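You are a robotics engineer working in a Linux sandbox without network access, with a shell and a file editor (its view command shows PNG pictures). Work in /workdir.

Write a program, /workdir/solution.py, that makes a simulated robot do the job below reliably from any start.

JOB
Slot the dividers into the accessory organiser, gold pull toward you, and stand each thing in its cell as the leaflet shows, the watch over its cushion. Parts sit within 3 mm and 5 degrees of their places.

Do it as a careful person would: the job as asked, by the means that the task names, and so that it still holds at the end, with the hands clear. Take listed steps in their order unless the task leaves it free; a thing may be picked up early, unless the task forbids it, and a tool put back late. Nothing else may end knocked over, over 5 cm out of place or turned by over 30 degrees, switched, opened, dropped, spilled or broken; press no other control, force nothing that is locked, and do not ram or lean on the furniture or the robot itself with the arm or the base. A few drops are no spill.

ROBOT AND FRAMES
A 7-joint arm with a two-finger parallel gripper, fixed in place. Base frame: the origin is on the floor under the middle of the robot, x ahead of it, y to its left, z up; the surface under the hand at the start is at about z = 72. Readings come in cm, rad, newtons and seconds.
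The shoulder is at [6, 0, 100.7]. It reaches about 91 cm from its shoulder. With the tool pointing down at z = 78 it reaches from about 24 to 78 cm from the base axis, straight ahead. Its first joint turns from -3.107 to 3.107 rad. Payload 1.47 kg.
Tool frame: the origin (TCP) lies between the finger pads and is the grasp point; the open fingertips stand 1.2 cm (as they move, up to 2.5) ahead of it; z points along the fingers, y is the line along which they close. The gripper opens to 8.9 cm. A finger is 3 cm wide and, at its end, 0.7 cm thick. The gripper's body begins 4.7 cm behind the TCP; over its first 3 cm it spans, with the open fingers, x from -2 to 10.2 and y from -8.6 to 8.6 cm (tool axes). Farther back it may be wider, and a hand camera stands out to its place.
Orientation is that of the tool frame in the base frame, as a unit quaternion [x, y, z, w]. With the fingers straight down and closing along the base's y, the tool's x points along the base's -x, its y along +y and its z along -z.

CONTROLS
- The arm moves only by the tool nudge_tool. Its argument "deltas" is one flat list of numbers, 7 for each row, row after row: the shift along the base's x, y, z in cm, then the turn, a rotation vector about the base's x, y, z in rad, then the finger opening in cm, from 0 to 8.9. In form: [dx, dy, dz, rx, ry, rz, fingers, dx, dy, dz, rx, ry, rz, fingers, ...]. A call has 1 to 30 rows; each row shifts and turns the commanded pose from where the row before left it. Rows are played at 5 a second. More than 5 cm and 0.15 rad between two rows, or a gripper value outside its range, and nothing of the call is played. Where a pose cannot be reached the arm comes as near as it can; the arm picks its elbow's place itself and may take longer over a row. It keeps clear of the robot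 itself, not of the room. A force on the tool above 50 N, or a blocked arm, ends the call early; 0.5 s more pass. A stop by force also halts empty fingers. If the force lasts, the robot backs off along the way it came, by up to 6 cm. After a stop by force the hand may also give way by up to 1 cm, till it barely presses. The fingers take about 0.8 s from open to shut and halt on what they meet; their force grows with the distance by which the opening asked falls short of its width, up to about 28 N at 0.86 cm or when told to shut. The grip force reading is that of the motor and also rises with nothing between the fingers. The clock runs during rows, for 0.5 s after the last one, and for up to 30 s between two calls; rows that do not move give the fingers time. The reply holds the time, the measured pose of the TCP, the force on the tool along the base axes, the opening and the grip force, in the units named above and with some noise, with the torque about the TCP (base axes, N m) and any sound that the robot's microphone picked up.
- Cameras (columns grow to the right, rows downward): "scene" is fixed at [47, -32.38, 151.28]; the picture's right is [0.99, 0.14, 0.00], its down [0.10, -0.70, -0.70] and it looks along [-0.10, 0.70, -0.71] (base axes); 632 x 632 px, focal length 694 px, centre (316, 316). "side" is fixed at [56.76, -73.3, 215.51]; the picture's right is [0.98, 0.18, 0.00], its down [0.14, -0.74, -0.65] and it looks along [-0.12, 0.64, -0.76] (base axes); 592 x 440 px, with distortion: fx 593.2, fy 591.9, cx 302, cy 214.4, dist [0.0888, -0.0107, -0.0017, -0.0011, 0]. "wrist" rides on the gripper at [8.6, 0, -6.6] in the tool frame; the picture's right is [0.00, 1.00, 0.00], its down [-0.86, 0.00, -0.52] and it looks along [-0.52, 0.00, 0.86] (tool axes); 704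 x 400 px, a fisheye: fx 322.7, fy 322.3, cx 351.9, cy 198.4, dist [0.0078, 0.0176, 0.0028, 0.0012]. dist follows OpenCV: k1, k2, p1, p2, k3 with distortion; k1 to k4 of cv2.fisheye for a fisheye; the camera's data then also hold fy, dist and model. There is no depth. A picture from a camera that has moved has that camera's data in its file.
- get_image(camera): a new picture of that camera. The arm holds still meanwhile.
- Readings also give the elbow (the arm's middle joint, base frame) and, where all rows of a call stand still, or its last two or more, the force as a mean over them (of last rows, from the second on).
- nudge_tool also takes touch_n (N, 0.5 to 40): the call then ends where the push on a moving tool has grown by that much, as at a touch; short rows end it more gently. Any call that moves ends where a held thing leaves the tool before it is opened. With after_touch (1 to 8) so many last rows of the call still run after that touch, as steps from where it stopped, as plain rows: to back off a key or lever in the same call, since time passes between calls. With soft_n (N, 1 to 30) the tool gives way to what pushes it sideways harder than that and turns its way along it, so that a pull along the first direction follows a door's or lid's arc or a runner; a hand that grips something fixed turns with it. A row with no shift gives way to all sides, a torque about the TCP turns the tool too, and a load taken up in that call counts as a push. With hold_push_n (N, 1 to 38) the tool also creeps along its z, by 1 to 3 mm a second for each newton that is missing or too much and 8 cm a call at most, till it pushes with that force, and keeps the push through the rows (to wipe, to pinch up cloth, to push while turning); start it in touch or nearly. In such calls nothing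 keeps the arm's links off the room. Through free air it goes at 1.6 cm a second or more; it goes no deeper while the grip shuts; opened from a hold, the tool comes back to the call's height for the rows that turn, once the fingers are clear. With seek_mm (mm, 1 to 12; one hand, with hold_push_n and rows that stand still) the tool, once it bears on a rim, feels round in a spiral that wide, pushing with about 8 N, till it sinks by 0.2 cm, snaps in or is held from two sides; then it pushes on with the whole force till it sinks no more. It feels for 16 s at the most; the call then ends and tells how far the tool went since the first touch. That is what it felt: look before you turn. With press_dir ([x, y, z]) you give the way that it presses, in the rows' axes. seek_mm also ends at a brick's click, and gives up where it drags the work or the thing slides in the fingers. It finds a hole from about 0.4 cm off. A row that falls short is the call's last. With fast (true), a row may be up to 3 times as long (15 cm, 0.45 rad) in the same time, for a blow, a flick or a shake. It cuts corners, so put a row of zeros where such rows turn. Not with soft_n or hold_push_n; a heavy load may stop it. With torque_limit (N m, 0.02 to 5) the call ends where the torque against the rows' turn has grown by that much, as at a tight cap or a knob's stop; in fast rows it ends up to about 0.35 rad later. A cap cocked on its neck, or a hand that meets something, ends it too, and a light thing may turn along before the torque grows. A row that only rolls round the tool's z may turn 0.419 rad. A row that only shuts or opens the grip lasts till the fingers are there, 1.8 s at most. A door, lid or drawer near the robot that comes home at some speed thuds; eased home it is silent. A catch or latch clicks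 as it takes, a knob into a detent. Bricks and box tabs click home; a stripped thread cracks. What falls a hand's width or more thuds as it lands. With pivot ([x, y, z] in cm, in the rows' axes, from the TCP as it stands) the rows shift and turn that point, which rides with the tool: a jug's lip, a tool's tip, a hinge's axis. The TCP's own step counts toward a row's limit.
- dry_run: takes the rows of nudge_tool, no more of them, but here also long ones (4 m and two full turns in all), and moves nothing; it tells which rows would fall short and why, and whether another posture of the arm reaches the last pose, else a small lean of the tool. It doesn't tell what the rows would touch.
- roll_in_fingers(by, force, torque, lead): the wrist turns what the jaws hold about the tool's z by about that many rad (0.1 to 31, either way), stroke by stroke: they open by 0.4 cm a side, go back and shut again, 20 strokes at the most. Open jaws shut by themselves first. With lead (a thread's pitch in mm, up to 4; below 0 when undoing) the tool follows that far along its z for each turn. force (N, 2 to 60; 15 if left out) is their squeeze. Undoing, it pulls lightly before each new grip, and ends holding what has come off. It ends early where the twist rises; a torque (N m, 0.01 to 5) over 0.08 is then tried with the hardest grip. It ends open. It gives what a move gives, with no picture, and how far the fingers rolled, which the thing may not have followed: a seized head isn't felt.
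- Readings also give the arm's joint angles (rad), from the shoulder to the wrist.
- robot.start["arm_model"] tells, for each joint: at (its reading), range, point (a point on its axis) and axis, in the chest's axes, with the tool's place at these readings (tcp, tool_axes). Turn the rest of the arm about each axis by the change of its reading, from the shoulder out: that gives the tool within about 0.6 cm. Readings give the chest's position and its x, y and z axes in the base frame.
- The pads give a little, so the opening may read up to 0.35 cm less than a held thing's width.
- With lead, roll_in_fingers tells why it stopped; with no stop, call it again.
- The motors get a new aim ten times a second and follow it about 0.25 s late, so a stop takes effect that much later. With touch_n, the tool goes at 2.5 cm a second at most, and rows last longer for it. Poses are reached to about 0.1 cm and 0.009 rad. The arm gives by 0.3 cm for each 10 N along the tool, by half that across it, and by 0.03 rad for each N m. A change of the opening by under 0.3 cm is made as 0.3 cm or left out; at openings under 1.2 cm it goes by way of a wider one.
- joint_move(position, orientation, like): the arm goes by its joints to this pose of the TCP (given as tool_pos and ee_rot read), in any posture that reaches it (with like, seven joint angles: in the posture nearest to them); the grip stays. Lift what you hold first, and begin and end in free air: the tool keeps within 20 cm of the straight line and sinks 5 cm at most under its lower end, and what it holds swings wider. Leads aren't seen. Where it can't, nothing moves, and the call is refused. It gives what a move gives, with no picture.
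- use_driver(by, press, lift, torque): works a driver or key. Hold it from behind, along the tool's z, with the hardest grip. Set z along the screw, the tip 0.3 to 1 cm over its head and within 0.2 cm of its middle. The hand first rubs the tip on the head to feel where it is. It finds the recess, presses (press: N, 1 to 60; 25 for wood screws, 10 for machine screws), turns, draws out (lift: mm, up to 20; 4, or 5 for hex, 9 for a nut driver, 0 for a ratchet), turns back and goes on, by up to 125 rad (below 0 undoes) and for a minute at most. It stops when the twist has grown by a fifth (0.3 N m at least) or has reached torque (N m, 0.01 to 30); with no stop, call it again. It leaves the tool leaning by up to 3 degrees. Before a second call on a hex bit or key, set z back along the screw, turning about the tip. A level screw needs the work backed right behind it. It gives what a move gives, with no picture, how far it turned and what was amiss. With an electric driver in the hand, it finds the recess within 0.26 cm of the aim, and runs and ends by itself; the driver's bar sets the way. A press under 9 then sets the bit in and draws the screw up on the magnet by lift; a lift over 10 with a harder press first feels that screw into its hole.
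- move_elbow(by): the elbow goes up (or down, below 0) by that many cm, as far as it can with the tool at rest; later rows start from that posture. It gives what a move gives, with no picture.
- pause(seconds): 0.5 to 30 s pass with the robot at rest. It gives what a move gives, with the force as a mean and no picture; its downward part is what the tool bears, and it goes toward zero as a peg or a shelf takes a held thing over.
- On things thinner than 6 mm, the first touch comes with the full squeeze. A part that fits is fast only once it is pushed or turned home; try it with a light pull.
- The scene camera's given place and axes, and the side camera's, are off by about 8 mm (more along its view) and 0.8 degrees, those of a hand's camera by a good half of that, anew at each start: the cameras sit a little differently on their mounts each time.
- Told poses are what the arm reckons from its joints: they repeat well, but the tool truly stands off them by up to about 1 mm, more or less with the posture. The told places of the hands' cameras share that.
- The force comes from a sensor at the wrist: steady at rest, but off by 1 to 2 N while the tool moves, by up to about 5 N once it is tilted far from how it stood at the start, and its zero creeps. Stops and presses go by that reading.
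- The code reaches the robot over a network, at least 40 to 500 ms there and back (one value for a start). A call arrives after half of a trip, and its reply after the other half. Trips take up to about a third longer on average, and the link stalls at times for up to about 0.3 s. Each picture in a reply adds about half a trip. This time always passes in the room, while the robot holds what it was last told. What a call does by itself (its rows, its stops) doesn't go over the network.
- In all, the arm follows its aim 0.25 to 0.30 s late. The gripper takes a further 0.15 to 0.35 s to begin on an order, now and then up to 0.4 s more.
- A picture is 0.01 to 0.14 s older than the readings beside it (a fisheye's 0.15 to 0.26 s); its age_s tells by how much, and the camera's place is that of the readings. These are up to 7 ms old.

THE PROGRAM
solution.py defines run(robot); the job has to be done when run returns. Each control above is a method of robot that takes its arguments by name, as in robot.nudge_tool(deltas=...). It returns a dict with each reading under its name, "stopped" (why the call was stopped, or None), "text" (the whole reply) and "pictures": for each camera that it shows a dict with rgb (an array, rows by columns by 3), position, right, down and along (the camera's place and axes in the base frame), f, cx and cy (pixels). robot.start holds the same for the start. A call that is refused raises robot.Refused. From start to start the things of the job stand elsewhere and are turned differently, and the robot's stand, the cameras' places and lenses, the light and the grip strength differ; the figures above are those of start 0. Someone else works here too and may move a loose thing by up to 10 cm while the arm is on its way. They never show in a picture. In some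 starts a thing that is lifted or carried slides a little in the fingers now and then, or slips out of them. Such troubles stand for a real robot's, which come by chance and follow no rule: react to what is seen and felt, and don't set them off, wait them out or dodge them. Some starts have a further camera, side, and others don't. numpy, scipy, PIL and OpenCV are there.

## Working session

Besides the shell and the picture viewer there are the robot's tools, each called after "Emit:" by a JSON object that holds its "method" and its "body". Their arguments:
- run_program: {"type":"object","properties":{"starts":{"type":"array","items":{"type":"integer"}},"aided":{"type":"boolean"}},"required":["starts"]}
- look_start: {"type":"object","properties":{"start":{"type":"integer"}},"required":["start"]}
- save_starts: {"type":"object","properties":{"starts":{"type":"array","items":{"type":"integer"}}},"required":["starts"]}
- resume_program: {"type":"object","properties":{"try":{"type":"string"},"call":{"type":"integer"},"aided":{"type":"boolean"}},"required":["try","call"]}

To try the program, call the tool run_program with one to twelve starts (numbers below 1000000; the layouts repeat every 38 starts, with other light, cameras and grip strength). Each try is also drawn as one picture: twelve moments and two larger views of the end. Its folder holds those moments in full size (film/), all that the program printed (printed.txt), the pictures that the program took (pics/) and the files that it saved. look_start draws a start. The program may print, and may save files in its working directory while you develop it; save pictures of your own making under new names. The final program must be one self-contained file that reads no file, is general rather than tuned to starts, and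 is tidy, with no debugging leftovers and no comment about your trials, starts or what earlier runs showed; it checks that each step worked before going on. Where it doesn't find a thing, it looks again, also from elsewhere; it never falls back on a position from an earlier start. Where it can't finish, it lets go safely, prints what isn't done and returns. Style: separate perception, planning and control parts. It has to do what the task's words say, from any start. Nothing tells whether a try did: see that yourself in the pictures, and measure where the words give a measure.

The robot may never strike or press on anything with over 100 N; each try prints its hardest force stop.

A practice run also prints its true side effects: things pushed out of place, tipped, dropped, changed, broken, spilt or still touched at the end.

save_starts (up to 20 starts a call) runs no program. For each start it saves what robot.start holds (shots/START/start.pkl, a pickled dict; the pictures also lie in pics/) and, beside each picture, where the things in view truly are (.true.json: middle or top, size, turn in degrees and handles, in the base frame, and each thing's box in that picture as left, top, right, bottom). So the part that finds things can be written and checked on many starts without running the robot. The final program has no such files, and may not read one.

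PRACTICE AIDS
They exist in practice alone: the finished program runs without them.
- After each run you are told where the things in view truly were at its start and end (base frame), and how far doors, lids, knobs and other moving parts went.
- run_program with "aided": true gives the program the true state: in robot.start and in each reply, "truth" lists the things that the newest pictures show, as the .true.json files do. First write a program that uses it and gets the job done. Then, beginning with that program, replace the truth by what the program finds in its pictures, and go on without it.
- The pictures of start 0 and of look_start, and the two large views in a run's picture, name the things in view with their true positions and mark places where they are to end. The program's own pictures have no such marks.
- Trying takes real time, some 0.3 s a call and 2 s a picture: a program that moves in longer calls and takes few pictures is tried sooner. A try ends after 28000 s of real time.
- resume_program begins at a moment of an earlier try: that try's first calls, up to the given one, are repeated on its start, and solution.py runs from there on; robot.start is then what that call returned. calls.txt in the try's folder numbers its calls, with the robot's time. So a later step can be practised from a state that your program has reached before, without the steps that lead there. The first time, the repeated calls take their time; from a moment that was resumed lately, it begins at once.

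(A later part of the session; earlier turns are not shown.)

```bash
cd /workdir && cat src/e_find.py
```

```text
class Plan:
    """A square grid of spots on a level plane."""

    def __init__(self, frame, half, pitch):
        self.frame, self.pitch = frame, pitch
        self.xs, self.ys = (np.arange(-h, h + pitch / 2, pitch) for h in half)
        self.local = np.stack(np.meshgrid(self.xs, self.ys, 0.0), -1)[:, :, 0]

    def points(self, height=0.0):
        return self.frame.apply(self.local + height * Z)

    def look_up(self, view, image, height=0.0):
        """An image's values at the spots, and which of them the view shows."""
        pixels = view.project(self.points(height))
        return view.sample(image, pixels), view.sees(pixels)

    def stamp(self, half, yaw, radius):
        """A turned rectangle as a mask with this grid's pitch."""
        steps = np.arange(-int(radius / self.pitch), int(radius / self.pitch) + 1) * self.pitch
        spots = np.stack(np.meshgrid(steps, steps), -1) @ turn(yaw * Z)[:2, :2]
        return np.clip((half - np.abs(spots)).min(-1) / self.pitch + 0.5, 0, 1).astype(np.float32)


def find_board(views, shoulder, table_height):
    """The felt board: a blue oblong amid wood. Its +y side is the one away from the robot."""
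    plan = Plan(Pose(p=(*shoulder[:2], table_height + BOARD_THICKNESS)), (120, 120), 1.0)
    blue, seen = np.zeros((2, *plan.local.shape[:2]), np.float32)
    within_reach = np.linalg.norm(plan.local, axis=2) < 90
    for view in views:
        colour, shown = plan.look_up(view, view.colours(1.0))
        blueness = colour[..., 2] - colour[..., 1]
        if (shown & within_reach).sum() > 500:
            low, high = np.percentile(blueness[shown & within_reach], (10, 90))
            blue += shown * np.tanh(3 * (blueness - (low + high) / 2) / (high - low + 0.1))
            seen += shown
    blue /= np.maximum(seen, 1)
    best = Body(BOARD, plan.frame, -1.0)
    for yaw in np.arange(0, 180, 1.5) * DEG:
        inner, edge, outer = (plan.stamp(BOARD_HALF + grow, yaw, 53) for grow in (-4.0, -0.5, 3.0))
        kernel = inner / inner.sum() + (edge - inner) / (edge - inner).sum() - 2 * (outer - edge) / (outer - edge).sum()
        match = cv2.filter2D(blue, -1, kernel / 4, borderType=cv2.BORDER_CONSTANT) * within_reach
        if match.max() > best.score:
            centre = plan.points()[np.unravel_index(match.argmax(), match.shape)]
            away = turn(yaw * Z)[:, 1] @ (centre - shoulder) > 0
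            best = Body(BOARD, Pose.flat(*centre, yaw if away else yaw - np.pi), float(match.max()))
    return best


def felt_colour(views, board):
    plan = Plan(board.pose, FELT_HALF, 1.0)
    return np.median(np.vstack([colour[shown] for colour, shown in (plan.look_up(v, v.colours()) for v in views)]), 0)


def find_leaflet(views, cloud, board):
    """The leaflet's stand behind the board: its plane from the cloud of spots, its ends from its edges."""
    spots = board.pose.local(cloud) + BOARD_THICKNESS * Z
    foot = spots[:, 1] - spots[:, 2] * np.tan(LEAFLET_LEAN)
    raised = (spots[:, 2] > 3) & (spots[:, 2] < 26) & (np.abs(spots[:, 0]) < 50) & (foot > 10) & (foot < 40)
    if raised.sum() < 20:
        return None
    counts, edges = np.histogram(foot[raised], 30, (10, 40))
    line = (0.0, edges[counts.argmax()] + 0.5)
    for slack in (1.5, 1.0, 0.6, 0.6):
        on_sheet = raised & (np.abs(foot - np.polyval(line, spots[:, 0])) < slack)
        line = np.polyfit(spots[on_sheet, 0], foot[on_sheet], 1)
    guesses = [Body(LEAFLET_SHEET, board.pose @ Pose.flat(x, np.polyval(line, x), -BOARD_THICKNESS, np.arctan(line[0])))
               for x in np.percentile(spots[on_sheet, 0], (2, 98)).mean() + np.arange(-4, 5, 2)]
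    best = max((fit_body(g, views, freedom_of(g, 0.7, 0, 0, 0.01)) for g in guesses), key=lambda b: b.score)
    return Body(LEAFLET_STAND, best.pose, best.score)


def ground_under(board, points, margin=0.0):
    """The height of the board or of the table under points."""
    on_board = np.all(np.abs(board.pose.local(points)[..., :2]) < BOARD_HALF + margin, -1)
    return board.pose.p[2] - BOARD_THICKNESS * ~on_board


@dataclass
class Spot:
    """Where a part may be, going by colour alone."""
    strength: float
    pose: Pose
    lying: bool = False


@cache
def stencils(kind, lying, pitch):
    """For each turn about the vertical, weights that are positive on a kind's cross-section and negative around it."""
    reach = pitch * np.ceil(kind.reach / pitch + 5)
    grid, found = Plan(Pose(), (reach, reach), pitch), []
    cut = Pose(turn(np.pi / 2 * X), kind.middle[2] * Y) if lying else Pose(p=-0.9 * Z)
    for yaw in np.arange(0, 180, 2.0) * DEG if kind.symmetry == 2 else [0.0]:
        points = (Pose.flat(0, 0, 0, yaw) @ cut).local(grid.local)
        away = np.min([s.distance(points) for s in kind.solids if s.material == kind.solids[0].material], 0)
        if kind.bore:
            away = np.maximum(away, kind.bore - np.linalg.norm(points[..., :2], axis=-1))
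        inside, around = away < 0.1, (away > 0.9) & (away < 1.9)
        found.append((yaw, (inside / inside.sum() - around / around.sum()).astype(np.float32)))
    return found


class Finder:
    """Finds parts anywhere on the table: likely spots by colour in all views at once, then fits of their edges."""

    def __init__(self, views, board, tray=None):
        """Once the organiser is known, parts may also have fallen into it or onto each other."""
        self.views, self.board, self.tray = views, board, tray
        self.plan = Plan(board.pose @ Pose(p=(5, 5, 0)), (65, 33), 0.4)
        self._pixels = {}

    def evidence(self, material, height):
        """For each spot of a level slice, how well the views agree that the material is there."""
        if height not in self._pixels:
            pixels = [v.project(self.plan.points(height)).astype(np.float32) for v in self.views]
            self._pixels[height] = [(p, v.sees(p)) for p, v in zip(pixels, self.views)]
        total = sum(np.log(v.sample(v.likeness(material), p) + 0.15) * shown
                    for v, (p, shown) in zip(self.views, self._pixels[height]))
        return np.exp((total + 0.7 * np.log(0.15)) / (sum(shown for _, shown in self._pixels[height]) + 0.7))

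    def spots(self, kind, height, lying, count, taken=()):
        """The spots and turns at which a slice looks most like the kind's cross-section."""
        material = kind.solids[0].material
        evidence = self.evidence(material, height).astype(np.float32)
        best, best_yaw = np.full(evidence.shape, -1.0), np.zeros(evidence.shape)
        for yaw, stencil in stencils(kind, lying, self.plan.pitch):
            match = cv2.filter2D(evidence, -1, stencil)
            best_yaw[match > best], best = yaw, np.maximum(match, best)
        points, found = self.plan.points(height), []
        for body in taken:
            if (kind, body.kind) != (WATCH, CUSHION) and (body.kind is not HOLDERS or not kind.plate):
                near = np.linalg.norm(points - body.middle, axis=2) < body.kind.reach + 1
                away = np.min([s.distance(body.pose.local(points[near])) for s in body.kind.solids], 0)
                margin = (0.6 * (body.kind is kind) if kind.plate else 1.2)
                best[near] = np.where(away < margin, -1, best[near])
        for _ in range(count):
            k = np.unravel_index(best.argmax(), best.shape)
            found.append(Spot(best[k], Pose.flat(*points[k], self.board.pose.yaw + best_yaw[k]), lying))
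            off = found[-1].pose.local(points)
            best[(np.abs(off[..., 0]) < max(3, kind.reach)) & (np.abs(off[..., 1]) < 3)] = -1
        return found

    def resting_poses(self, kind, spot, level):
        """The ways in which a part may stand, lean or lie at a spot, on something at a level."""
        upright = Pose(spot.pose.R, (*spot.pose.p[:2], level))
        if kind.plate and self.tray:
            rolls = (55, 90, 125) if spot.lying else (0, 30, -30)
            turns = [spot.pose.R @ turn(pitch * DEG * Y) @ turn(roll * DEG * X) for pitch in (0, 7, -7, 14, -14) for roll in rolls]
            return [Pose(R, spot.pose.p + shift * spot.pose.R[:, 0] - R @ kind.middle) for R in turns for shift in (0, -2, 2)]
        if kind.symmetry == 2:
            return [upright]
        poses = [upright.turned(a * DEG * Z) for a in ((0, 30, 60) if kind.symmetry == 4 else (0,))]
        local = self.board.pose.local(upright.p)[:2]
        overhang = np.abs(local) - BOARD_HALF
        for k in np.flatnonzero(np.abs(overhang) < 3):
            lean = 16 * DEG * np.cross(Z, self.board.pose.R[:, k] * np.sign(local[k]))
            middle = np.array([*upright.p[:2], self.board.pose.p[2] - 0.45])
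            poses += [Pose(p.R, middle).turned(lean) for p in poses if p.tilt < 0.01]
        main = kind.solids[0]
        for a in np.arange(0, 360, 30) * DEG:
            R = turn(a * Z) @ turn(np.pi / 2 * Y)
            poses.append(Pose(R, upright.p + main.points[:, 1].max() * Z - R @ main.centre))
        return poses

    def fit_at(self, kind, spot, level, blockers):
        views = best_views(self.views, spot.pose.p, 6)
        guesses = [Body(kind, pose) for pose in self.resting_poses(kind, spot, level)]
        guesses = sorted((fit_body(g, views, loose(g), blockers, (2.0,), 1, 8.0) for g in guesses), key=credit)
        return max((fit_body(g, self.views, loose(g), blockers, (1.5, 1.0)) for g in guesses[-3:]), key=credit)

    def find(self, kind, blockers):
        """The best fitting body of a kind; its score tells whether it is really there."""
        if kind.plate and self.tray:
            slices = list(itertools.product((0.4, 1.3, 2.2, 3.1, 4.0, 4.9), (False, True)))
        else:
            slices = [(height, False) for height in ((2.2,) if kind.symmetry == 2 else (0.6, 4.0) if self.tray else (0.6,))]
        spots = sorted((s for slice_ in slices for s in self.spots(kind, *slice_, 8, blockers)), key=lambda s: -s.strength)
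        best = Body(kind, self.board.pose, -1.0)
        for spot in spots[:8]:
            if best.score > (SURE_FIT if spot.strength > 0.6 * spots[0].strength else FAIR_FIT):
                break
            raised = spot.pose.p[2] > self.board.pose.p[2] + 3
            level = spot.pose.p[2] - 0.6 if raised else ground_under(self.board, spot.pose.p)
            fit = self.fit_at(kind, spot, level, blockers)
            best = max(best, fit, key=credit) if fit.seen > 0.8 else best
        return stand_level(face_right_way(best, self.views, blockers), self.views, blockers)


SURE_FIT, FAIR_FIT, POOR_FIT = 0.75, 0.55, 0.42


def credit(body):
    """A fit's score, with the odds that most things stand upright."""
    return body.score - 0.08 * (body.pose.tilt > 35 * DEG)


def best_views(views, point, count):
    """The nearest views that show a point."""
    showing = [v for v in views if v.sees(v.project(point[None]))[0]]
    return sorted(showing, key=lambda v: np.linalg.norm(v.eye - point))[:count]


def loose(body, share=1.0):
    """How far a body's pose may be off when only its spot is known."""
    if body.kind is TRAY:
        return share * freedom_of(body, 0.6, 0.15, 0, 0.04)
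    if body.kind.plate:
        along = body.pose.R[:, 0]
        turns = [np.r_[0, 0, 0, axis] for axis in (0.15 * along, 0.03 * np.cross(Z, along), 0.03 * Z)]
        return share * np.column_stack([freedom_of(body, 0.5, 0.3, 0, 0), *turns])
    return share * freedom_of(body, 0.5, 0.35, 0.14, 0.25)


def notch_contrast(body, views, blockers):
    """How much the places of a divider's notches stand out from its face."""
    contrasts = [0.05]
    for view, notch in itertools.product(views, body.kind.notches):
        sight = unit(body.pose.local(view.eye) - notch)
        spots = notch + np.sign(sight[1]) * DIVIDER_THICKNESS / 2 * Y + np.array([-0.3, 0, 0.3])[:, None, None] * Z
        points = body.pose.apply(spots + np.linspace(-0.9, 0.9, 13)[:, None] * X)
        pixels = view.project(points)
        clear = view.sees(pixels).all() and not any(b.hides(view.eye, points[1] + 0.35 * unit(view.eye - points[1])).any() for b in blockers)
        if clear and abs(sight[1]) > 0.25:
            shade = view.sample(view.colours(), pixels).mean(0) * EdgeScan.CONTRAST
            contrasts.append(np.sqrt(((shade[4:9] - shade[0]) * (shade[4:9] - shade[-1])).sum(1).max(initial=0)))
    return np.mean(contrasts)


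def face_right_way(body, views, blockers):
    """Settle which way a pull, a buckle or a watch face points."""
    if body.kind is TRAY:
        trays = [Body(TRAY, body.pose.turned(k * np.pi * Z), body.score, body.seen) for k in (0, 1)]
        pulls = [Body(PULL, tray.pose) for tray in trays]
        scores = [fit_body(p, views, freedom_of(p, 0.05, 0.1, 0, 0), [body, *blockers], (), 1, 2.0).score for p in pulls]
        return trays[int(np.argmax(scores))]
    if body.kind.plate:
        other = Body(body.kind, body.pose.turned(np.pi * body.pose.R[:, 0], body.middle), body.score, body.seen)
        if notch_contrast(other, views, blockers) < 1.3 * notch_contrast(body, views, blockers):
            return body
        return fit_body(other, views, loose(other, 0.3), blockers, (), 3, 3.0)
    if body.kind.symmetry != 1:
        return body
    guesses = [Body(body.kind, body.pose @ Pose.flat(0, 0, 0, a)) for a in np.arange(0, 360, 20) * DEG]
    guesses = [fit_body(g, views, freedom_of(g, 0.1, 0.05, 0.02, 0.12), blockers, (1.0,), 1, 4.0) for g in guesses]
    best = max(guesses, key=lambda b: b.score)
    return fit_body(best, views, loose(best, 0.3), blockers, (), 3, 3.0)


def stand_level(body, views, blockers):
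    """Fit a thing that seems almost upright once more, as quite upright."""
    if body.kind is TRAY or body.pose.tilt > 7 * DEG or (body.kind.plate and abs(body.pose.R[2, 0]) > 1.2 * DEG):
        return body
    level = Body(body.kind, body.pose.levelled(body.middle))
    return fit_body(level, views, freedom_of(level, 0.1, 0.1, 0, 0.05), blockers, (), 3, 3.0)


@cache
def coil_pattern():
    """Spots on a coiled belt's top with their shade: the band is light, the gaps and the hole are dark."""
    spots = Plan(Pose(p=4 * Z), (2.2, 2.2), 0.02).points()
    radius = np.linalg.norm(spots[..., :2], axis=2)
    turns = (radius - 0.61) / 0.3 - np.arctan2(spots[..., 1], spots[..., 0]) / (2 * np.pi) % 1
    gap = (np.abs(wrap(turns, 1)) < 0.12) & (turns > 0.5)
    shade = ndimage.gaussian_filter((turns > 0) * np.where(gap, 0.5, 1), 2.5)
    keep = (radius > 0.45) & (radius < 2) & np.all(np.indices(radius.shape) % 2 == 0, 0)
    return spots[keep], shade[keep]


def coil_turn(pose, view):
    """By how much a belt is turned from a pose, going by its coil's inner end, and how well the coil matches."""
    spots, shade = coil_pattern()
    grey = view.rgb.mean(2)
    inner_end = np.linalg.norm(spots[:, :2] - (0.75, 0), axis=1) < 0.35

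    def mismatch(shift, spin, rows):
        pixels = view.project((pose @ Pose.flat(*shift, spin)).apply(spots[rows]))
        seen = ndimage.map_coordinates(grey, pixels.T[::-1], order=1)
        return unit(seen - seen.mean()) - unit(shade[rows] - shade[rows].mean())
    centring = least_squares(mismatch, np.zeros(3), x_scale=(1, 1, 6), args=(0.0, ~inner_end), max_nfev=20)
    spin = min(np.arange(-20, 20.1, 0.5) * DEG, key=lambda a: np.linalg.norm(mismatch(centring.x, a, inner_end)))
    return spin, 1 - centring.cost


def align_coil(body, views):
    """A belt's pose with its turn about its axis taken from the views that show its coil."""
    turns = [spin for spin, match in (coil_turn(body.pose, view) for view in views) if match > 0.8]
    return body.pose @ Pose.flat(0, 0, 0, np.median(turns)) if turns else body.pose
```

```bash
cd /workdir && cat src/f_scene.py src/g_reach.py
```

```text
class Scene:
    """What is known of the table. parts[k] is the part of the leaflet's step k, or None while it is lost."""

    def __init__(self):
        self.mount_error, self.balance = np.zeros(6), np.zeros(3)
        self.board = self.leaflet = self.tray = None
        self.holders = []
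        self.parts = [None] * len(LEAFLET_STEPS)

    def bodies(self, *without):
        return [b for b in (self.leaflet, self.tray, *self.holders, *self.parts) if b and b not in without]

    def blockers(self, body):
        """The bodies that may hide some of a body."""
        return [b for b in self.bodies(body) if np.linalg.norm(b.middle - body.middle) < b.kind.reach + body.kind.reach + 14]

    def goal(self, step):
        return self.tray.pose @ LEAFLET_STEPS[step][1]

    def misfit(self, step):
        """How far a part is from its place, level and in height, and by what angle."""
        part, goal = self.parts[step], self.goal(step)
        off = goal.local(part.middle) - part.kind.middle
        return np.linalg.norm(off[:2]), abs(off[2]), part.pose.gap_to(nearest_alike(part, goal))[1]

    def in_place(self, step, share=1.0):
        """Whether a part is in its place, to within a share of what the job allows."""
        if self.tray is None or self.parts[step] is None:
            return False
        level, height, angle = self.misfit(step)
        return level < 0.3 * share and height < 0.6 and angle < 5 * DEG * share

    def pull_faces_robot(self):
        return abs(wrap(self.tray.pose.yaw - self.board.pose.yaw)) < 3 * DEG

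    def still_there(self, body, view):
        """Whether a view leaves no reason to think that a body has moved."""
        freedom, blockers = freedom_of(body, 0.3, 0, 0, 0.02), self.blockers(body)
        stay, fit = (fit_body(body, [view], freedom, blockers, searches, 2) for searches in ((), (1.5,)))
        shifted = np.linalg.norm(fit.middle - body.middle) > 0.5 and fit.score > stay.score + 0.15
        return stay.seen < 0.3 or (max(stay.score, fit.score) > 0.3 and not shifted)

    def in_organiser(self, body):
        return bool(np.all(np.abs(self.tray.pose.local(body.middle)[:2]) < TRAY_HALF))

    def calibrate(self, views, shoulder):
        """Find the camera's mounting, the board and the leaflet from views all over the table."""
        self.mount_error, cloud = calibrate_mount(views)
        for view in views:
            view.correct(self.mount_error, self.balance)
        board = find_board(views, shoulder, self.board.pose.p[2] - BOARD_THICKNESS)
        self.balance = felt_colour(views, board)
        for view in views:
            view.correct(self.mount_error, self.balance)
        self.board = fit_body(board, views, freedom_of(board, 0.7, 0.4, 0, 0.015))
        self.leaflet = find_leaflet(views, cloud, self.board)
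        return self.board.score > FAIR_FIT and self.leaflet is not None

    def search(self, views):
        """Look through the views for all that is lost."""
        finder = Finder(views, self.board)
        if self.tray is None:
            tray = finder.find(TRAY, [b for b in self.bodies() if b is self.leaflet])
            self.tray = tray if tray.score > POOR_FIT else None
        lost = [k for k, part in enumerate(self.parts) if part is None]
        # Pale things come last: sunlit felt and other things in the shade can look like them.
        for k in sorted(lost, key=lambda k: LEAFLET_STEPS[k][0].pale):
            kind = LEAFLET_STEPS[k][0]
            part = finder.find(kind, self.bodies(), (0.6, 4.0) if self.holders else (0.6,))
            self.parts[k] = part if part.score > (FAIR_FIT if kind.symmetry == 2 else POOR_FIT) else None
        if not self.holders:
            self.holders = [Body(HOLDERS, p.pose) for p in self.parts if p and p.kind.symmetry == 2]

    def refit(self, body, views, thorough=False):
        """Measure a body afresh near where it was. Tells whether the views show it there."""
        blockers = self.blockers(body)
        fit = fit_body(body, views, loose(body, 0.7), blockers, (2.5, 1.2), 3, 4.0)
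        if thorough and body.kind.symmetry != 2:
            if fit.score < SURE_FIT:
                ground = fit.pose.apply(fit.kind.points)[:, 2].min()
                fit = max(fit, Finder(views, self.board).fit_at(body.kind, fit.middle, 0.0, ground, blockers), key=credit)
            fit = face_right_way(fit, views, blockers)
        fit = stand_level(fit, views, blockers)
        if fit.score > POOR_FIT:
            body.pose, body.score = align_coil(fit, views) if body.kind.coiled else fit.pose, fit.score
        return fit.score > POOR_FIT

    def check_others(self, views, *without):
        """Follow up every body that the views should show plainly and that is no longer where it was."""
        for body in [b for b in (self.tray, *self.parts) if b and b not in without]:
            near = [v for v in views if np.linalg.norm(v.eye - body.middle) < 35 + body.kind.reach]
            fit = fit_body(body, near, loose(body, 0.3), self.blockers(body), (), 1)
            if fit.seen > 0.8 and fit.score < POOR_FIT and not self.refit(body, near):
                self.lose(body)

    def lose(self, body):
        self.tray = None if body is self.tray else self.tray
        self.parts = [None if part is body else part for part in self.parts]


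def nearest_alike(body, pose):
    """Of the poses in which the body looks the same as at the given one, the nearest to its own."""
    spin = (pose.inv() @ body.pose).yaw
    if body.kind.symmetry:
        spin -= wrap(spin, 2 * np.pi / body.kind.symmetry)
    return pose @ Pose.flat(0, 0, 0, spin)


# ======================================================================================
# Planning
# ======================================================================================

def pointing_down(heading):
    """Tool orientation with the fingers straight down and the camera on the heading's side."""
    return turn(heading * Z) @ np.diag([1.0, -1, -1])


def lean_and_heading(R):
    lean = swing(-Z, R[:, 2])
    upright = turn(-lean) @ R
    return lean, np.arctan2(upright[1, 0], upright[0, 0])


class Kinematics:
    """Which tool poses the arm reaches with its elbow up, and the straight ways between them."""

    def __init__(self, start):
        model = start['arm_model']
        chest = Pose(np.array(start['chest axes']).T, start['chest position'])
        self.zero = np.array(model['at'])
        self.axes, self.points = np.array(model['axis']) @ chest.R.T, chest.apply(model['point'])
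        self.tool = chest @ Pose(np.array(model['tool_axes']).T, model['tcp'])
        self.shoulder = self.points[1]
        self.low, self.high = (np.array(model['range']) + (0.2, -0.2)).T
        self.low[3:6], self.high[4] = (0.55, -1.4, 0.05), 1.4  # keep off the stretched elbow and the straight wrist

    def bearing(self, point):
        return np.arctan2(point[1] - self.shoulder[1], point[0] - self.shoulder[0])

    def inward(self, point):
        return unit((self.shoulder - point) * (1, 1, 0))

    def forward(self, joints):
        R, p = np.tile(np.eye(3), (len(joints), 1, 1)), np.zeros((len(joints), 3))
        axes, points = [], []
        for axis, point, angle in zip(self.axes, self.points, (joints - self.zero).T):
            axes.append(R @ axis)
            points.append(R @ point + p)
            R = R @ Rotation.from_rotvec(np.outer(angle, axis)).as_matrix()
            p = points[-1] - R @ point
        return R @ self.tool.R, R @ self.tool.p + p, np.stack(axes, 1), np.stack(points, 1)

    def solve(self, poses):
        """Joint angles for tool poses, and which of the poses are reached."""
        goal_R, goal_p = np.array([q.R for q in poses]), np.array([q.p for q in poses])
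        joints = np.tile([0, 0, 0, 1.5, 0, 1.4, 0.0], (len(poses), 1))
        joints[:, 0] = self.bearing((goal_p - 20 * goal_R[:, :, 2]).T)
        joints[:, 6] = wrap(joints[:, 0] - np.arctan2(goal_R[:, 1, 0] + goal_R[:, 0, 1], goal_R[:, 0, 0] - goal_R[:, 1, 1]))
        free = [0, 1, 3, 4, 5, 6]
        for _ in range(16):
            R, p, axes, points = self.forward(joints)
            error = np.hstack([(goal_p - p) / 30, Rotation.from_matrix(goal_R @ R.transpose(0, 2, 1)).as_rotvec()])
            slope = np.concatenate([np.cross(axes, p[:, None] - points) / 30, axes], 2)[:, free]
            step = np.linalg.solve(slope @ slope.transpose(0, 2, 1) + 2e-3 * np.eye(6), slope @ error[..., None])[..., 0]
            joints[:, free] += step / np.maximum(np.abs(step).max(1, keepdims=True) / 0.4, 1)
        joints[:, 6] = wrap(joints[:, 6])
        off_base = np.linalg.norm(goal_p[:, :2] - self.shoulder[:2], axis=1) > 20
        return joints, (np.abs(error).max(1) < 3e-3) & off_base & np.all((joints > self.low) & (joints < self.high), 1)

    def reaches(self, poses):
        return self.solve(poses)[1]

    def line(self, a, b, step=4.5, angle=0.14):
        """Poses from a on to b, turning the way that keeps the last joint within its range."""
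        (lean_a, heading_a), (lean_b, heading_b) = lean_and_heading(a.R), lean_and_heading(b.R)
        spin = wrap(heading_b - heading_a)
        if abs(spin) > 0.3:
            bearing_a, bearing_b = self.bearing(a.p - 20 * a.R[:, 2]), self.bearing(b.p - 20 * b.R[:, 2])
            spin = wrap(bearing_b - bearing_a) - wrap(bearing_b - heading_b) + wrap(bearing_a - heading_a)
        count = int(np.ceil(max(np.linalg.norm(b.p - a.p) / step, np.hypot(spin, np.linalg.norm(lean_b - lean_a)) / angle, 1)))
        while True:
            poses = [Pose(turn(lean_a + t * (lean_b - lean_a)) @ pointing_down(heading_a + t * spin), a.p + t * (b.p - a.p))
                     for t in np.arange(1, count + 1) / count]
            if all(q.gap_to(r)[1] <= angle + 0.005 for q, r in zip([a] + poses, poses)):
                return poses
            count += 1
```

```bash
cd /workdir && cat src/h_grasp.py src/i_plan.py
```

```text
FULL_OPENING = 8.9
CARRY_HEIGHT = 9.0  # over the board: above the tallest thing


class Shape:
    """Several solids that move as one, set up for quick distances."""

    def __init__(self, solids):
        most = max(len(s.planes) for s in solids)
        planes = np.array([np.resize(s.planes, (most, 4)) for s in solids]).transpose(1, 0, 2)
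        self.normals, self.offsets = planes[..., :3].reshape(-1, 3), planes[..., 3, None]
        self.corners = np.vstack([s.points for s in solids])
        self.low, self.high = self.corners.min(0) - 2, self.corners.max(0) + 2

    def distance(self, pose, points):
        """From the shape at a pose to the nearest of the points; 2 if none is nearer."""
        local = pose.local(points)
        local = local[np.all((local > self.low) & (local < self.high), 1)].astype(np.float32)
        planes = (self.normals @ local.T).reshape(*self.offsets.shape[:2], -1) + self.offsets
        return float(planes.max(0).min(initial=2.0))


@cache
def _hand(opening):
    wrist = Solid(np.vstack([circle(r, z, 8) for r, z in ((5.0, -8.5), (6.5, -14), (6.5, -30))]))
    return Shape([*finger_solids(opening), box((-2.2, 2.2), (-4.3, 4.3), (-9, -4.7)),
                  box((0, 10.2), (-2.5, 2.5), (-10, -4.7)), wrist])


def hand(opening):
    return _hand(round(min(opening, FULL_OPENING) * 20) / 20)


@cache
def crate(kind):
    return Shape([box(*zip(kind.points.min(0), kind.points.max(0)))])


@dataclass(eq=False)
class Grasp:
    tool: Pose  # in the part's frame
    width: float
    cost: float = 0.0


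@cache
def grasp_families(kind):
    """All grasps of a kind, best first. Those of one family differ only by a turn that leaves the part alike."""
    families = []
    alike = 1 if kind is TRAY else kind.symmetry or 24
    for hold in kind.holds:
        tip, sides = fingertip_lead(hold.width), hold.sides or 24
        axis = np.arange(hold.low + 0.025, hold.high, 0.05)[:, None] * Z
        for pitch, depth in [(p * DEG, d) for p in range(-120, 121, 12) for d in (1.0, 0.2)
                             if d == 1.0 or 30 < abs(p) < 70]:
            R = pointing_down(0) @ turn(pitch * Y)
            for height in np.arange(hold.high + 0.6, hold.low + 0.6 * depth, -0.45 if pitch and hold.high > 2 else -0.225):
                tool = Pose(R, height * Z - (tip - depth) * R[:, 2])
                x, _, z = tool.local(axis).T
                bearing = 0.05 * np.sum((np.abs(x) < 1.4) & (z < tip) & (z > tip - 3.8))
                if bearing < 0.75:
                    continue
                cost = (hold.cost + min(abs(pitch) / 0.5, 2) + 0.5 * (1 - depth)
                        + 1.2 * max(0, 1.8 - bearing) + 0.1 * max(0, 2.6 - bearing))
                for first in range(max(1, sides // alike)):
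                    tools = [hold.axis @ Pose.flat(0, 0, 0, 2 * np.pi * k / sides) @ tool
                             for k in range(first, sides, max(1, sides // alike))]
                    if all(hand(hold.width + 0.3).distance(tools[0] @ Pose(p=d * Z), kind.skin) > 0.02 for d in (0.4, -2)):
                        families.append([Grasp(t, hold.width, cost) for t in tools])
    return sorted(families, key=lambda family: family[0].cost)


class Room:
    """What the hand has to keep clear of."""

    def __init__(self, board, bodies):
        self.board = board
        self.points = np.vstack([np.empty((0, 3))] + [body.skin for body in bodies])

    def around(self, point, radius):
        near = Room.__new__(Room)
        near.board, near.points = self.board, self.points[np.linalg.norm(self.points - point, axis=1) < radius]
        return near

    def headroom(self, shape, pose):
        corners = pose.apply(shape.corners)
        return (corners[:, 2] - ground_under(self.board, corners, 0.6)).min()

    def clearance(self, shape, pose):
        return min(shape.distance(pose, self.points), self.headroom(shape, pose))


@dataclass
class Contact:
    """The hand at a part that is picked up or set down."""
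    grasp: Grasp
    tool: Pose
    opening: float
    leeway: float
    cost: float


class Site:
    """A part's pose, now or to come, with the ways in which the hand can get at it there."""

    def __init__(self, kinematics, room, kind, pose, grasps, least=0.2):
        self.room, self.kind, self.pose, self.least = room.around(pose.p, 42), kind, pose, least
        self.safe = room.board.pose.p[2] + CARRY_HEIGHT
        self.rise = max(self.safe - pose.apply(kind.points)[:, 2].min(), 3.0)
        grasps = [g for g in grasps if pose.R[2] @ g.tool.R[:, 2] < -np.cos(62 * DEG)]
        self.reached, self.rated = set(), {}
        if grasps:
            tools = [pose @ g.tool for g in grasps]
            joints, reached = kinematics.solve(tools + [self.withdrawn(t) for t in tools] + [self.lifted(t) for t in tools])
            reached = reached.reshape(3, -1).all(0) & (np.ptp(joints.reshape(3, -1, 7), axis=0).max(1) < 1.3)
            self.reached = {g for g, ok in zip(grasps, reached) if ok}

    def withdrawn(self, tool):
        return tool @ Pose(p=-Z * np.clip((self.safe + 1.5 - tool.p[2]) / -tool.R[2, 2], 4.0, 12.0))

    def lifted(self, tool):
        return tool.shifted(self.rise * Z)

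    def contact(self, grasp):
        """The safest opening for a grasp here, or None if there is none."""
        if grasp not in self.rated:
            self.rated[grasp] = self._rate(grasp) if grasp in self.reached else None
        return self.rated[grasp]

    def _rate(self, grasp):
        tool, shut = self.pose @ grasp.tool, hand(grasp.width)
        headroom = self.room.headroom(shut, tool)
        if headroom < 0.25 or shut.distance(tool, self.room.points) < self.least:
            return None
        leeway, opening = -1.0, None
        for gap in (1.1, 0.6, 0.35, 0.2):
            if gap > leeway:
                spread = hand(grasp.width + 2 * gap)
                free = min(spread.distance(tool, self.room.points), gap, 2 * self.room.headroom(spread, tool) + 0.2)
                if free > leeway:
                    leeway, opening = free, min(grasp.width + 2 * gap, FULL_OPENING)
        on_the_way = [(hand(opening), tool @ Pose(p=-3 * Z)), (hand(opening), self.withdrawn(tool)),
                      (shut, tool.shifted(3 * Z)), (shut, self.lifted(tool))]
        if leeway < self.least or any(s.distance(p, self.room.points) < min(leeway, 0.4) - 0.05 for s, p in on_the_way):
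            return None
        lean = np.arccos(-tool.R[2, 2].clip(-1, 1))
        cost = (lean / 0.7) ** 2 + 2.5 * max(0, 0.5 - leeway) + 0.3 * max(0, 1.0 - leeway) + 1.5 * max(0, 0.5 - headroom)
        return Contact(grasp, tool, opening, leeway, cost)

    def best(self, family, prefer=None):
        """The best contact of a family of grasps, rather one with the tool turned as preferred."""
        def cost(contact):
            return contact.cost + (0.0 if prefer is None else 0.03 * (3 - np.trace(prefer.T @ contact.tool.R)))
        return min(filter(None, map(self.contact, family)), key=cost, default=None)


@dataclass
class Transfer:
    """Take a part from one site to another."""
    body: Body
    source: Site
    take: Contact
    target: Site
    put: Contact
    final: bool = True

    @property
    def cost(self):
        return self.take.grasp.cost + self.take.cost + self.put.cost


# Views all over the board: the camera's x and y on it, then heading, pitch and roll in degrees.
# The spread of turns and leans is what shows how the camera sits on its mount.
SURVEY = [(-32, -6, 160, 20, 0), (-20, 6, 90, 20, 0), (-4, -14, -20, -15, 0), (2, 10, 90, 35, 0),
          (14, -18, -10, 0, 30), (22, -8, 30, 20, 0), (24, 18, 90, 25, 0), (48, 10, 90, 10, 30),
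          (48, -4, 10, -10, 0), (36, -14, 170, 15, -30), (26, 4, 190, 20, 0), (6, -2, 170, -15, 0)]
SURVEY_HEIGHT = 29.0  # over the board: above the leaflet


class Planner:
    def __init__(self, kinematics, scene):
        self.kinematics, self.scene = kinematics, scene

    def room(self, *without):
        return Room(self.scene.board, self.scene.bodies(*without))

    def roomy(self, pose):
        """Whether the hand may sway by a few cm at a pose."""
        room, spread = self.room(), hand(FULL_OPENING)
        return all(room.clearance(spread, pose.shifted(3 * way)) > 1 for way in (X, -X, Y, -Y, -Z))

    # ---- where to look from

    def survey_poses(self, shift=(0, 0)):
        board, poses = self.scene.board.pose, []
        for x, y, heading, pitch, roll in SURVEY:
            R = pointing_down(board.yaw + heading * DEG) @ turn(pitch * DEG * Y) @ turn(roll * DEG * X)
            place = board.apply((x + shift[0], y + shift[1], SURVEY_HEIGHT)) - R @ CAMERA_MOUNT.p * (1, 1, 0)
            tries = [Pose(R, place + d * self.kinematics.inward(place)) for d in (0, 4, -4, 8, -8, 12, -12, 16, 20, 24, 28)]
            poses += [pose for pose, ok in zip(tries, self.kinematics.reaches(tries)) if ok][:1]
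        return poses

    def viewpoint(self, target, heading, offset):
        """A free tool pose with the camera as near as may be to an offset (ahead, aside, up) from a target."""
        wish, tries = target + turn(heading * Z) @ offset, []
        for pull, rise, spin, off_axis in itertools.product((0, 3, 6, 10, 15, -5, -10), (0, 5), (0, 25, -25, 55, -55, 90, -90, 140, -140), (None, 36)):
            eye = wish + pull * self.kinematics.inward(wish) + rise * Z
            upright = pointing_down(heading + spin * DEG)
            x, y, z = (target - eye) @ upright
            fore, side = np.arctan2(-x, z), np.arctan2(y, np.hypot(x, z))
            pitch = (np.clip(fore, 14 * DEG, 32 * DEG) if off_axis is None else off_axis * DEG) - fore
            R = upright @ turn(pitch * Y) @ turn((np.clip(side, -0.5, 0.5) - side) * X)
            tries.append((abs(pull) / 5 + rise / 4 + abs(spin) / 60 + abs(pitch), Pose(R, eye - R @ CAMERA_MOUNT.p)))
        poses = [pose for _, pose in sorted(tries, key=lambda t: t[0])]
        room, spread = self.room(), hand(FULL_OPENING)
        low = self.scene.board.pose.p[2] + CARRY_HEIGHT - 0.5
        return next((pose for pose, ok in zip(poses, self.kinematics.reaches(poses))
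                     if ok and pose.apply(spread.corners)[:, 2].min() > low and room.clearance(spread, pose) > 1.5), None)

    def close_views(self, body, heading=None):
        """Poses from which to measure a body, with the camera's side toward the heading if there is one."""
        outward = self.kinematics.bearing(body.middle)
        if body.kind is TRAY:
            offsets = [(13, 9, 23), (13, -9, 23), (1, 0, 25)]
            heading = self.scene.board.pose.yaw + np.pi / 2 if heading is None else heading
        elif body.kind.symmetry == 2:
            offsets = [(9, 6, 19), (-3, -6, 19)]
            heading = outward + wrap(body.pose.yaw + np.pi / 2 - outward, np.pi)
        else:
            offsets = [(5.5, 7.5, 17.5), (5.5, -7.5, 17.5)]
        poses = [self.viewpoint(body.middle, outward if heading is None else heading, np.array(o, float)) for o in offsets]
        return [pose for pose in poses if pose]

    # ---- how to get there

    def route(self, start, end, opening, load=None):
        """Poses that lead from start to end through free air. A load is a body with its pose in the tool frame."""
        room, shapes = self.room(*([load[0]] if load else [])), [(hand(opening), Pose())]
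        if load:
            shapes.append((crate(load[0].kind), load[1]))

        def clearance(pose):
            return min(room.clearance(shape, pose @ place) for shape, place in shapes)

        def stepped_back(pose, rise, pull):
            lean = lean_and_heading(pose.R)[0] * min(pull / 16, 1)
            return pose.turned(-lean).shifted(rise * Z + pull * self.kinematics.inward(pose.p))
        needed, rated = min(1.9 if load else 1.3, clearance(start), clearance(end)) - 0.05, []
        for rise, pull in ((0, 0), (3, 0), (3, 6), (7, 3), (7, 12), (3, -8), (14, 8), (14, 20), (20, 14)):
            stops = [start, stepped_back(start, rise, pull), stepped_back(end, rise, pull), end] if rise else [start, end]
            poses = [pose for a, b in zip(stops, stops[1:]) for pose in self.kinematics.line(a, b, 2.5 if load else 4.5)]
            joints, _ = self.kinematics.solve(poses)
            beyond = np.mean((joints[:, 3] < 0.45) | (joints[:, 3] > 3.05) | (np.abs(joints[:, 6]) > 3.0))
            flaw = 5 * max(0, needed - min(map(clearance, poses))) + 3 * beyond
            if not flaw:
                return poses
            rated.append((flaw + 0.01 * rise, poses))
        return min(rated, key=lambda r: r[0])[1]

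    # ---- how to move a part

    def site(self, body, pose, least, grasps=None):
        grasps = grasps or [grasp for family in grasp_families(body.kind) for grasp in family]
        return Site(self.kinematics, self.room(body), body.kind, pose, grasps, least)

    def between(self, body, source, target, limit=np.inf):
        """The cheapest transfer between two sites."""
        best, away = None, pointing_down(self.scene.board.pose.yaw + np.pi / 2)
        for family in grasp_families(body.kind):
            if family[0].cost >= (best.cost if best else limit):
                break
            if source.reached.isdisjoint(family) or not (put := target.best(family, away)):
                continue
            if family[0].cost + put.cost < (best.cost if best else limit):
                take = source.best(family, pointing_down(self.kinematics.bearing(body.middle)))
                if take and take.grasp.cost + take.cost + put.cost < (best.cost if best else limit):
                    best = Transfer(body, source, take, target, put)
        return best

    def free_spots(self, body, count):
        """Level spots on the board with room all round, in easy reach and rather near the body."""
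        plan = Plan(self.scene.board.pose, BOARD_HALF - 3.5, 1.0)
        spots = plan.points().reshape(-1, 3)
        free = KDTree(self.room(body).points[:, :2]).query(spots[:, :2])[0]
        range_off = np.abs(np.linalg.norm((spots - self.kinematics.shoulder)[:, :2], axis=1) - 48)
        merit = np.minimum(free, 8) - 0.2 * np.maximum(range_off - 10, 0) - 0.02 * np.linalg.norm(spots - body.middle, axis=1)
        merit[(free < 3.8) | np.all(np.abs(self.scene.tray.pose.local(spots)[:, :2]) < TRAY_HALF, 1)] = -np.inf
        chosen = []
        while len(chosen) < count and merit.max() > -np.inf:
            chosen.append(spots[merit.argmax()])
            merit[np.linalg.norm(spots - chosen[-1], axis=1) < 6] = -np.inf
        return chosen

    def staging_sites(self, body, grasps=None):
        turns = {0: (0,), 4: (0, 45), 1: (0, 50, -50, 100, -100)}.get(body.kind.symmetry, ())
        for spot in self.free_spots(body, 4):
            for angle in turns:
                yield self.site(body, Pose.flat(*spot, self.scene.tray.pose.yaw + angle * DEG), 0.3, grasps)

    def transfer(self, step):
        """The next move toward a step's goal: straight there, by way of a free spot, or a neighbour out of the way."""
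        body = self.scene.parts[step]
        source = self.site(body, body.pose, 0.0 if self.scene.in_organiser(body) else 0.2)
        target = self.site(body, self.scene.goal(step), 0.0)
        direct = self.between(body, source, target)
        best, best_cost = direct, direct.cost + direct.put.cost if direct else np.inf
        if direct and (best_cost < 4.5 or body.kind.symmetry == 2):
            return direct
        for k, stage in enumerate(self.staging_sites(body)):
            onward = self.between(body, stage, target, best_cost - 1.5)
            first = onward and self.between(body, source, stage, best_cost - 1.5 - onward.cost)
            if first:
                best, best_cost, first.final = first, first.cost + onward.cost + 1.5, False
            if best and k >= 2:
                break
        return best or self.laying_aside(body, source) or self.clearing(body)

    def laying_aside(self, body, source):
        """A move that lays a lying thing down again in the open, so that it can be stood up from there."""
        if body.pose.tilt < 45 * DEG:
            return None
        for spot in self.free_spots(body, 3):
            upright = self.site(body, Pose.flat(*spot, self.kinematics.bearing(spot)), 0.3)
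            for angle in (90, -90, 130, -130):
                R = turn((self.kinematics.bearing(spot) + angle * DEG) * Z) @ turn(np.pi / 2 * Y)
                lying = self.site(body, Pose(R, spot + body.kind.points[:, 1].max() * Z - R @ body.kind.middle), 0.3)
                if (move := self.between(body, source, lying)) and self.between(body, lying, upright):
                    move.final = False
                    return move
        return None

    def clearing(self, body):
        """A move that takes a neighbour out of the way."""
        others = [p for p in self.scene.parts if p and p is not body and not self.scene.in_organiser(p)]
        for other in sorted(others, key=lambda p: np.linalg.norm(p.middle - body.middle))[:3]:
            if np.linalg.norm(other.middle - body.middle) < 12:
                source = self.site(other, other.pose, 0.2)
                for stage in self.staging_sites(other):
                    if np.linalg.norm(stage.pose.p - body.middle) > 12 and (move := self.between(other, source, stage)):
                        move.final = False
                        return move
        return None

    # ---- how to turn the organiser

    def turning(self):
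        """A grip on a wall and the tool poses that turn the organiser's pull toward the robot, just off the board."""
        tray, board = self.scene.tray, self.scene.board.pose
        room, start = self.room(tray), board.inv() @ tray.pose
        points = board.local(room.points)

        def margin(states, lift):
            flat = np.unique((points[(points[:, 2] > lift - 0.8) & (points[:, 2] < lift + 5), :2] * 2).round() / 2, axis=0)
            x, y = (flat[np.abs(flat[:, 0]) < 32] - states[:, None, :2]).transpose(2, 0, 1)
            c, s = np.cos(states[:, 2:]), np.sin(states[:, 2:])
            u, v = np.abs(c * x + s * y), c * y - s * x
            walls = np.maximum(u - TRAY_HALF[0], np.abs(v) - TRAY_HALF[1])
            return np.minimum(walls, np.maximum(u - 2.1, np.abs(v + TRAY_HALF[1]) - 1.3)).min(1, initial=9.0)

        def sweep(*stops):
            return np.vstack([np.linspace(a, b, 2 + int(max(np.linalg.norm((b - a)[:2]) / 2, abs(b - a)[2] / 0.1)))[1:]
                              for a, b in itertools.pairwise(np.array(stops, float))])
        spots = np.array(list(itertools.product(np.arange(-8, 8.1), np.arange(-8, 6.1), [0])))
        end = spots[np.argmax(np.minimum(margin(spots, 0), 5) - 0.25 * np.linalg.norm(spots - Y, axis=1))]
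        source = self.site(tray, tray.pose, 0.2)
        takes = sorted(filter(None, map(source.contact, source.reached)), key=lambda t: t.cost + t.grasp.cost)[:40]
        for lift, yaw in itertools.product((0.5, 4.0, CARRY_HEIGHT), (start.yaw, start.yaw - np.copysign(2 * np.pi, start.yaw))):
            first = (*start.p[:2], yaw)
            ways = [sweep(first, (x, y, a * yaw), (x, y, (1 - a) * yaw), end) for x, y, _ in spots[::2] for a in (1, 0.75, 0.5)]
            least = min(1.2, margin(np.array([first]), lift)[0] - 0.3)
            margins = [margin(way, lift).min() for way in ways]
            best = int(np.argmax([min(m, 2.5) - 0.01 * len(way) for m, way in zip(margins, ways)]))
            if margins[best] < least:
                continue
            for take in takes:
                tools = [board @ Pose.flat(x, y, start.p[2] + lift, a) @ take.grasp.tool for x, y, a in ways[best]]
                joints, reached = self.kinematics.solve([take.tool, *tools])
                if (reached.all() and np.abs(np.diff(joints, axis=0)).max() < 1
                        and all(room.clearance(hand(TRAY_WALL), tool) > 0.7 for tool in tools)):
                    return source, take, lift, tools
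        return None
```

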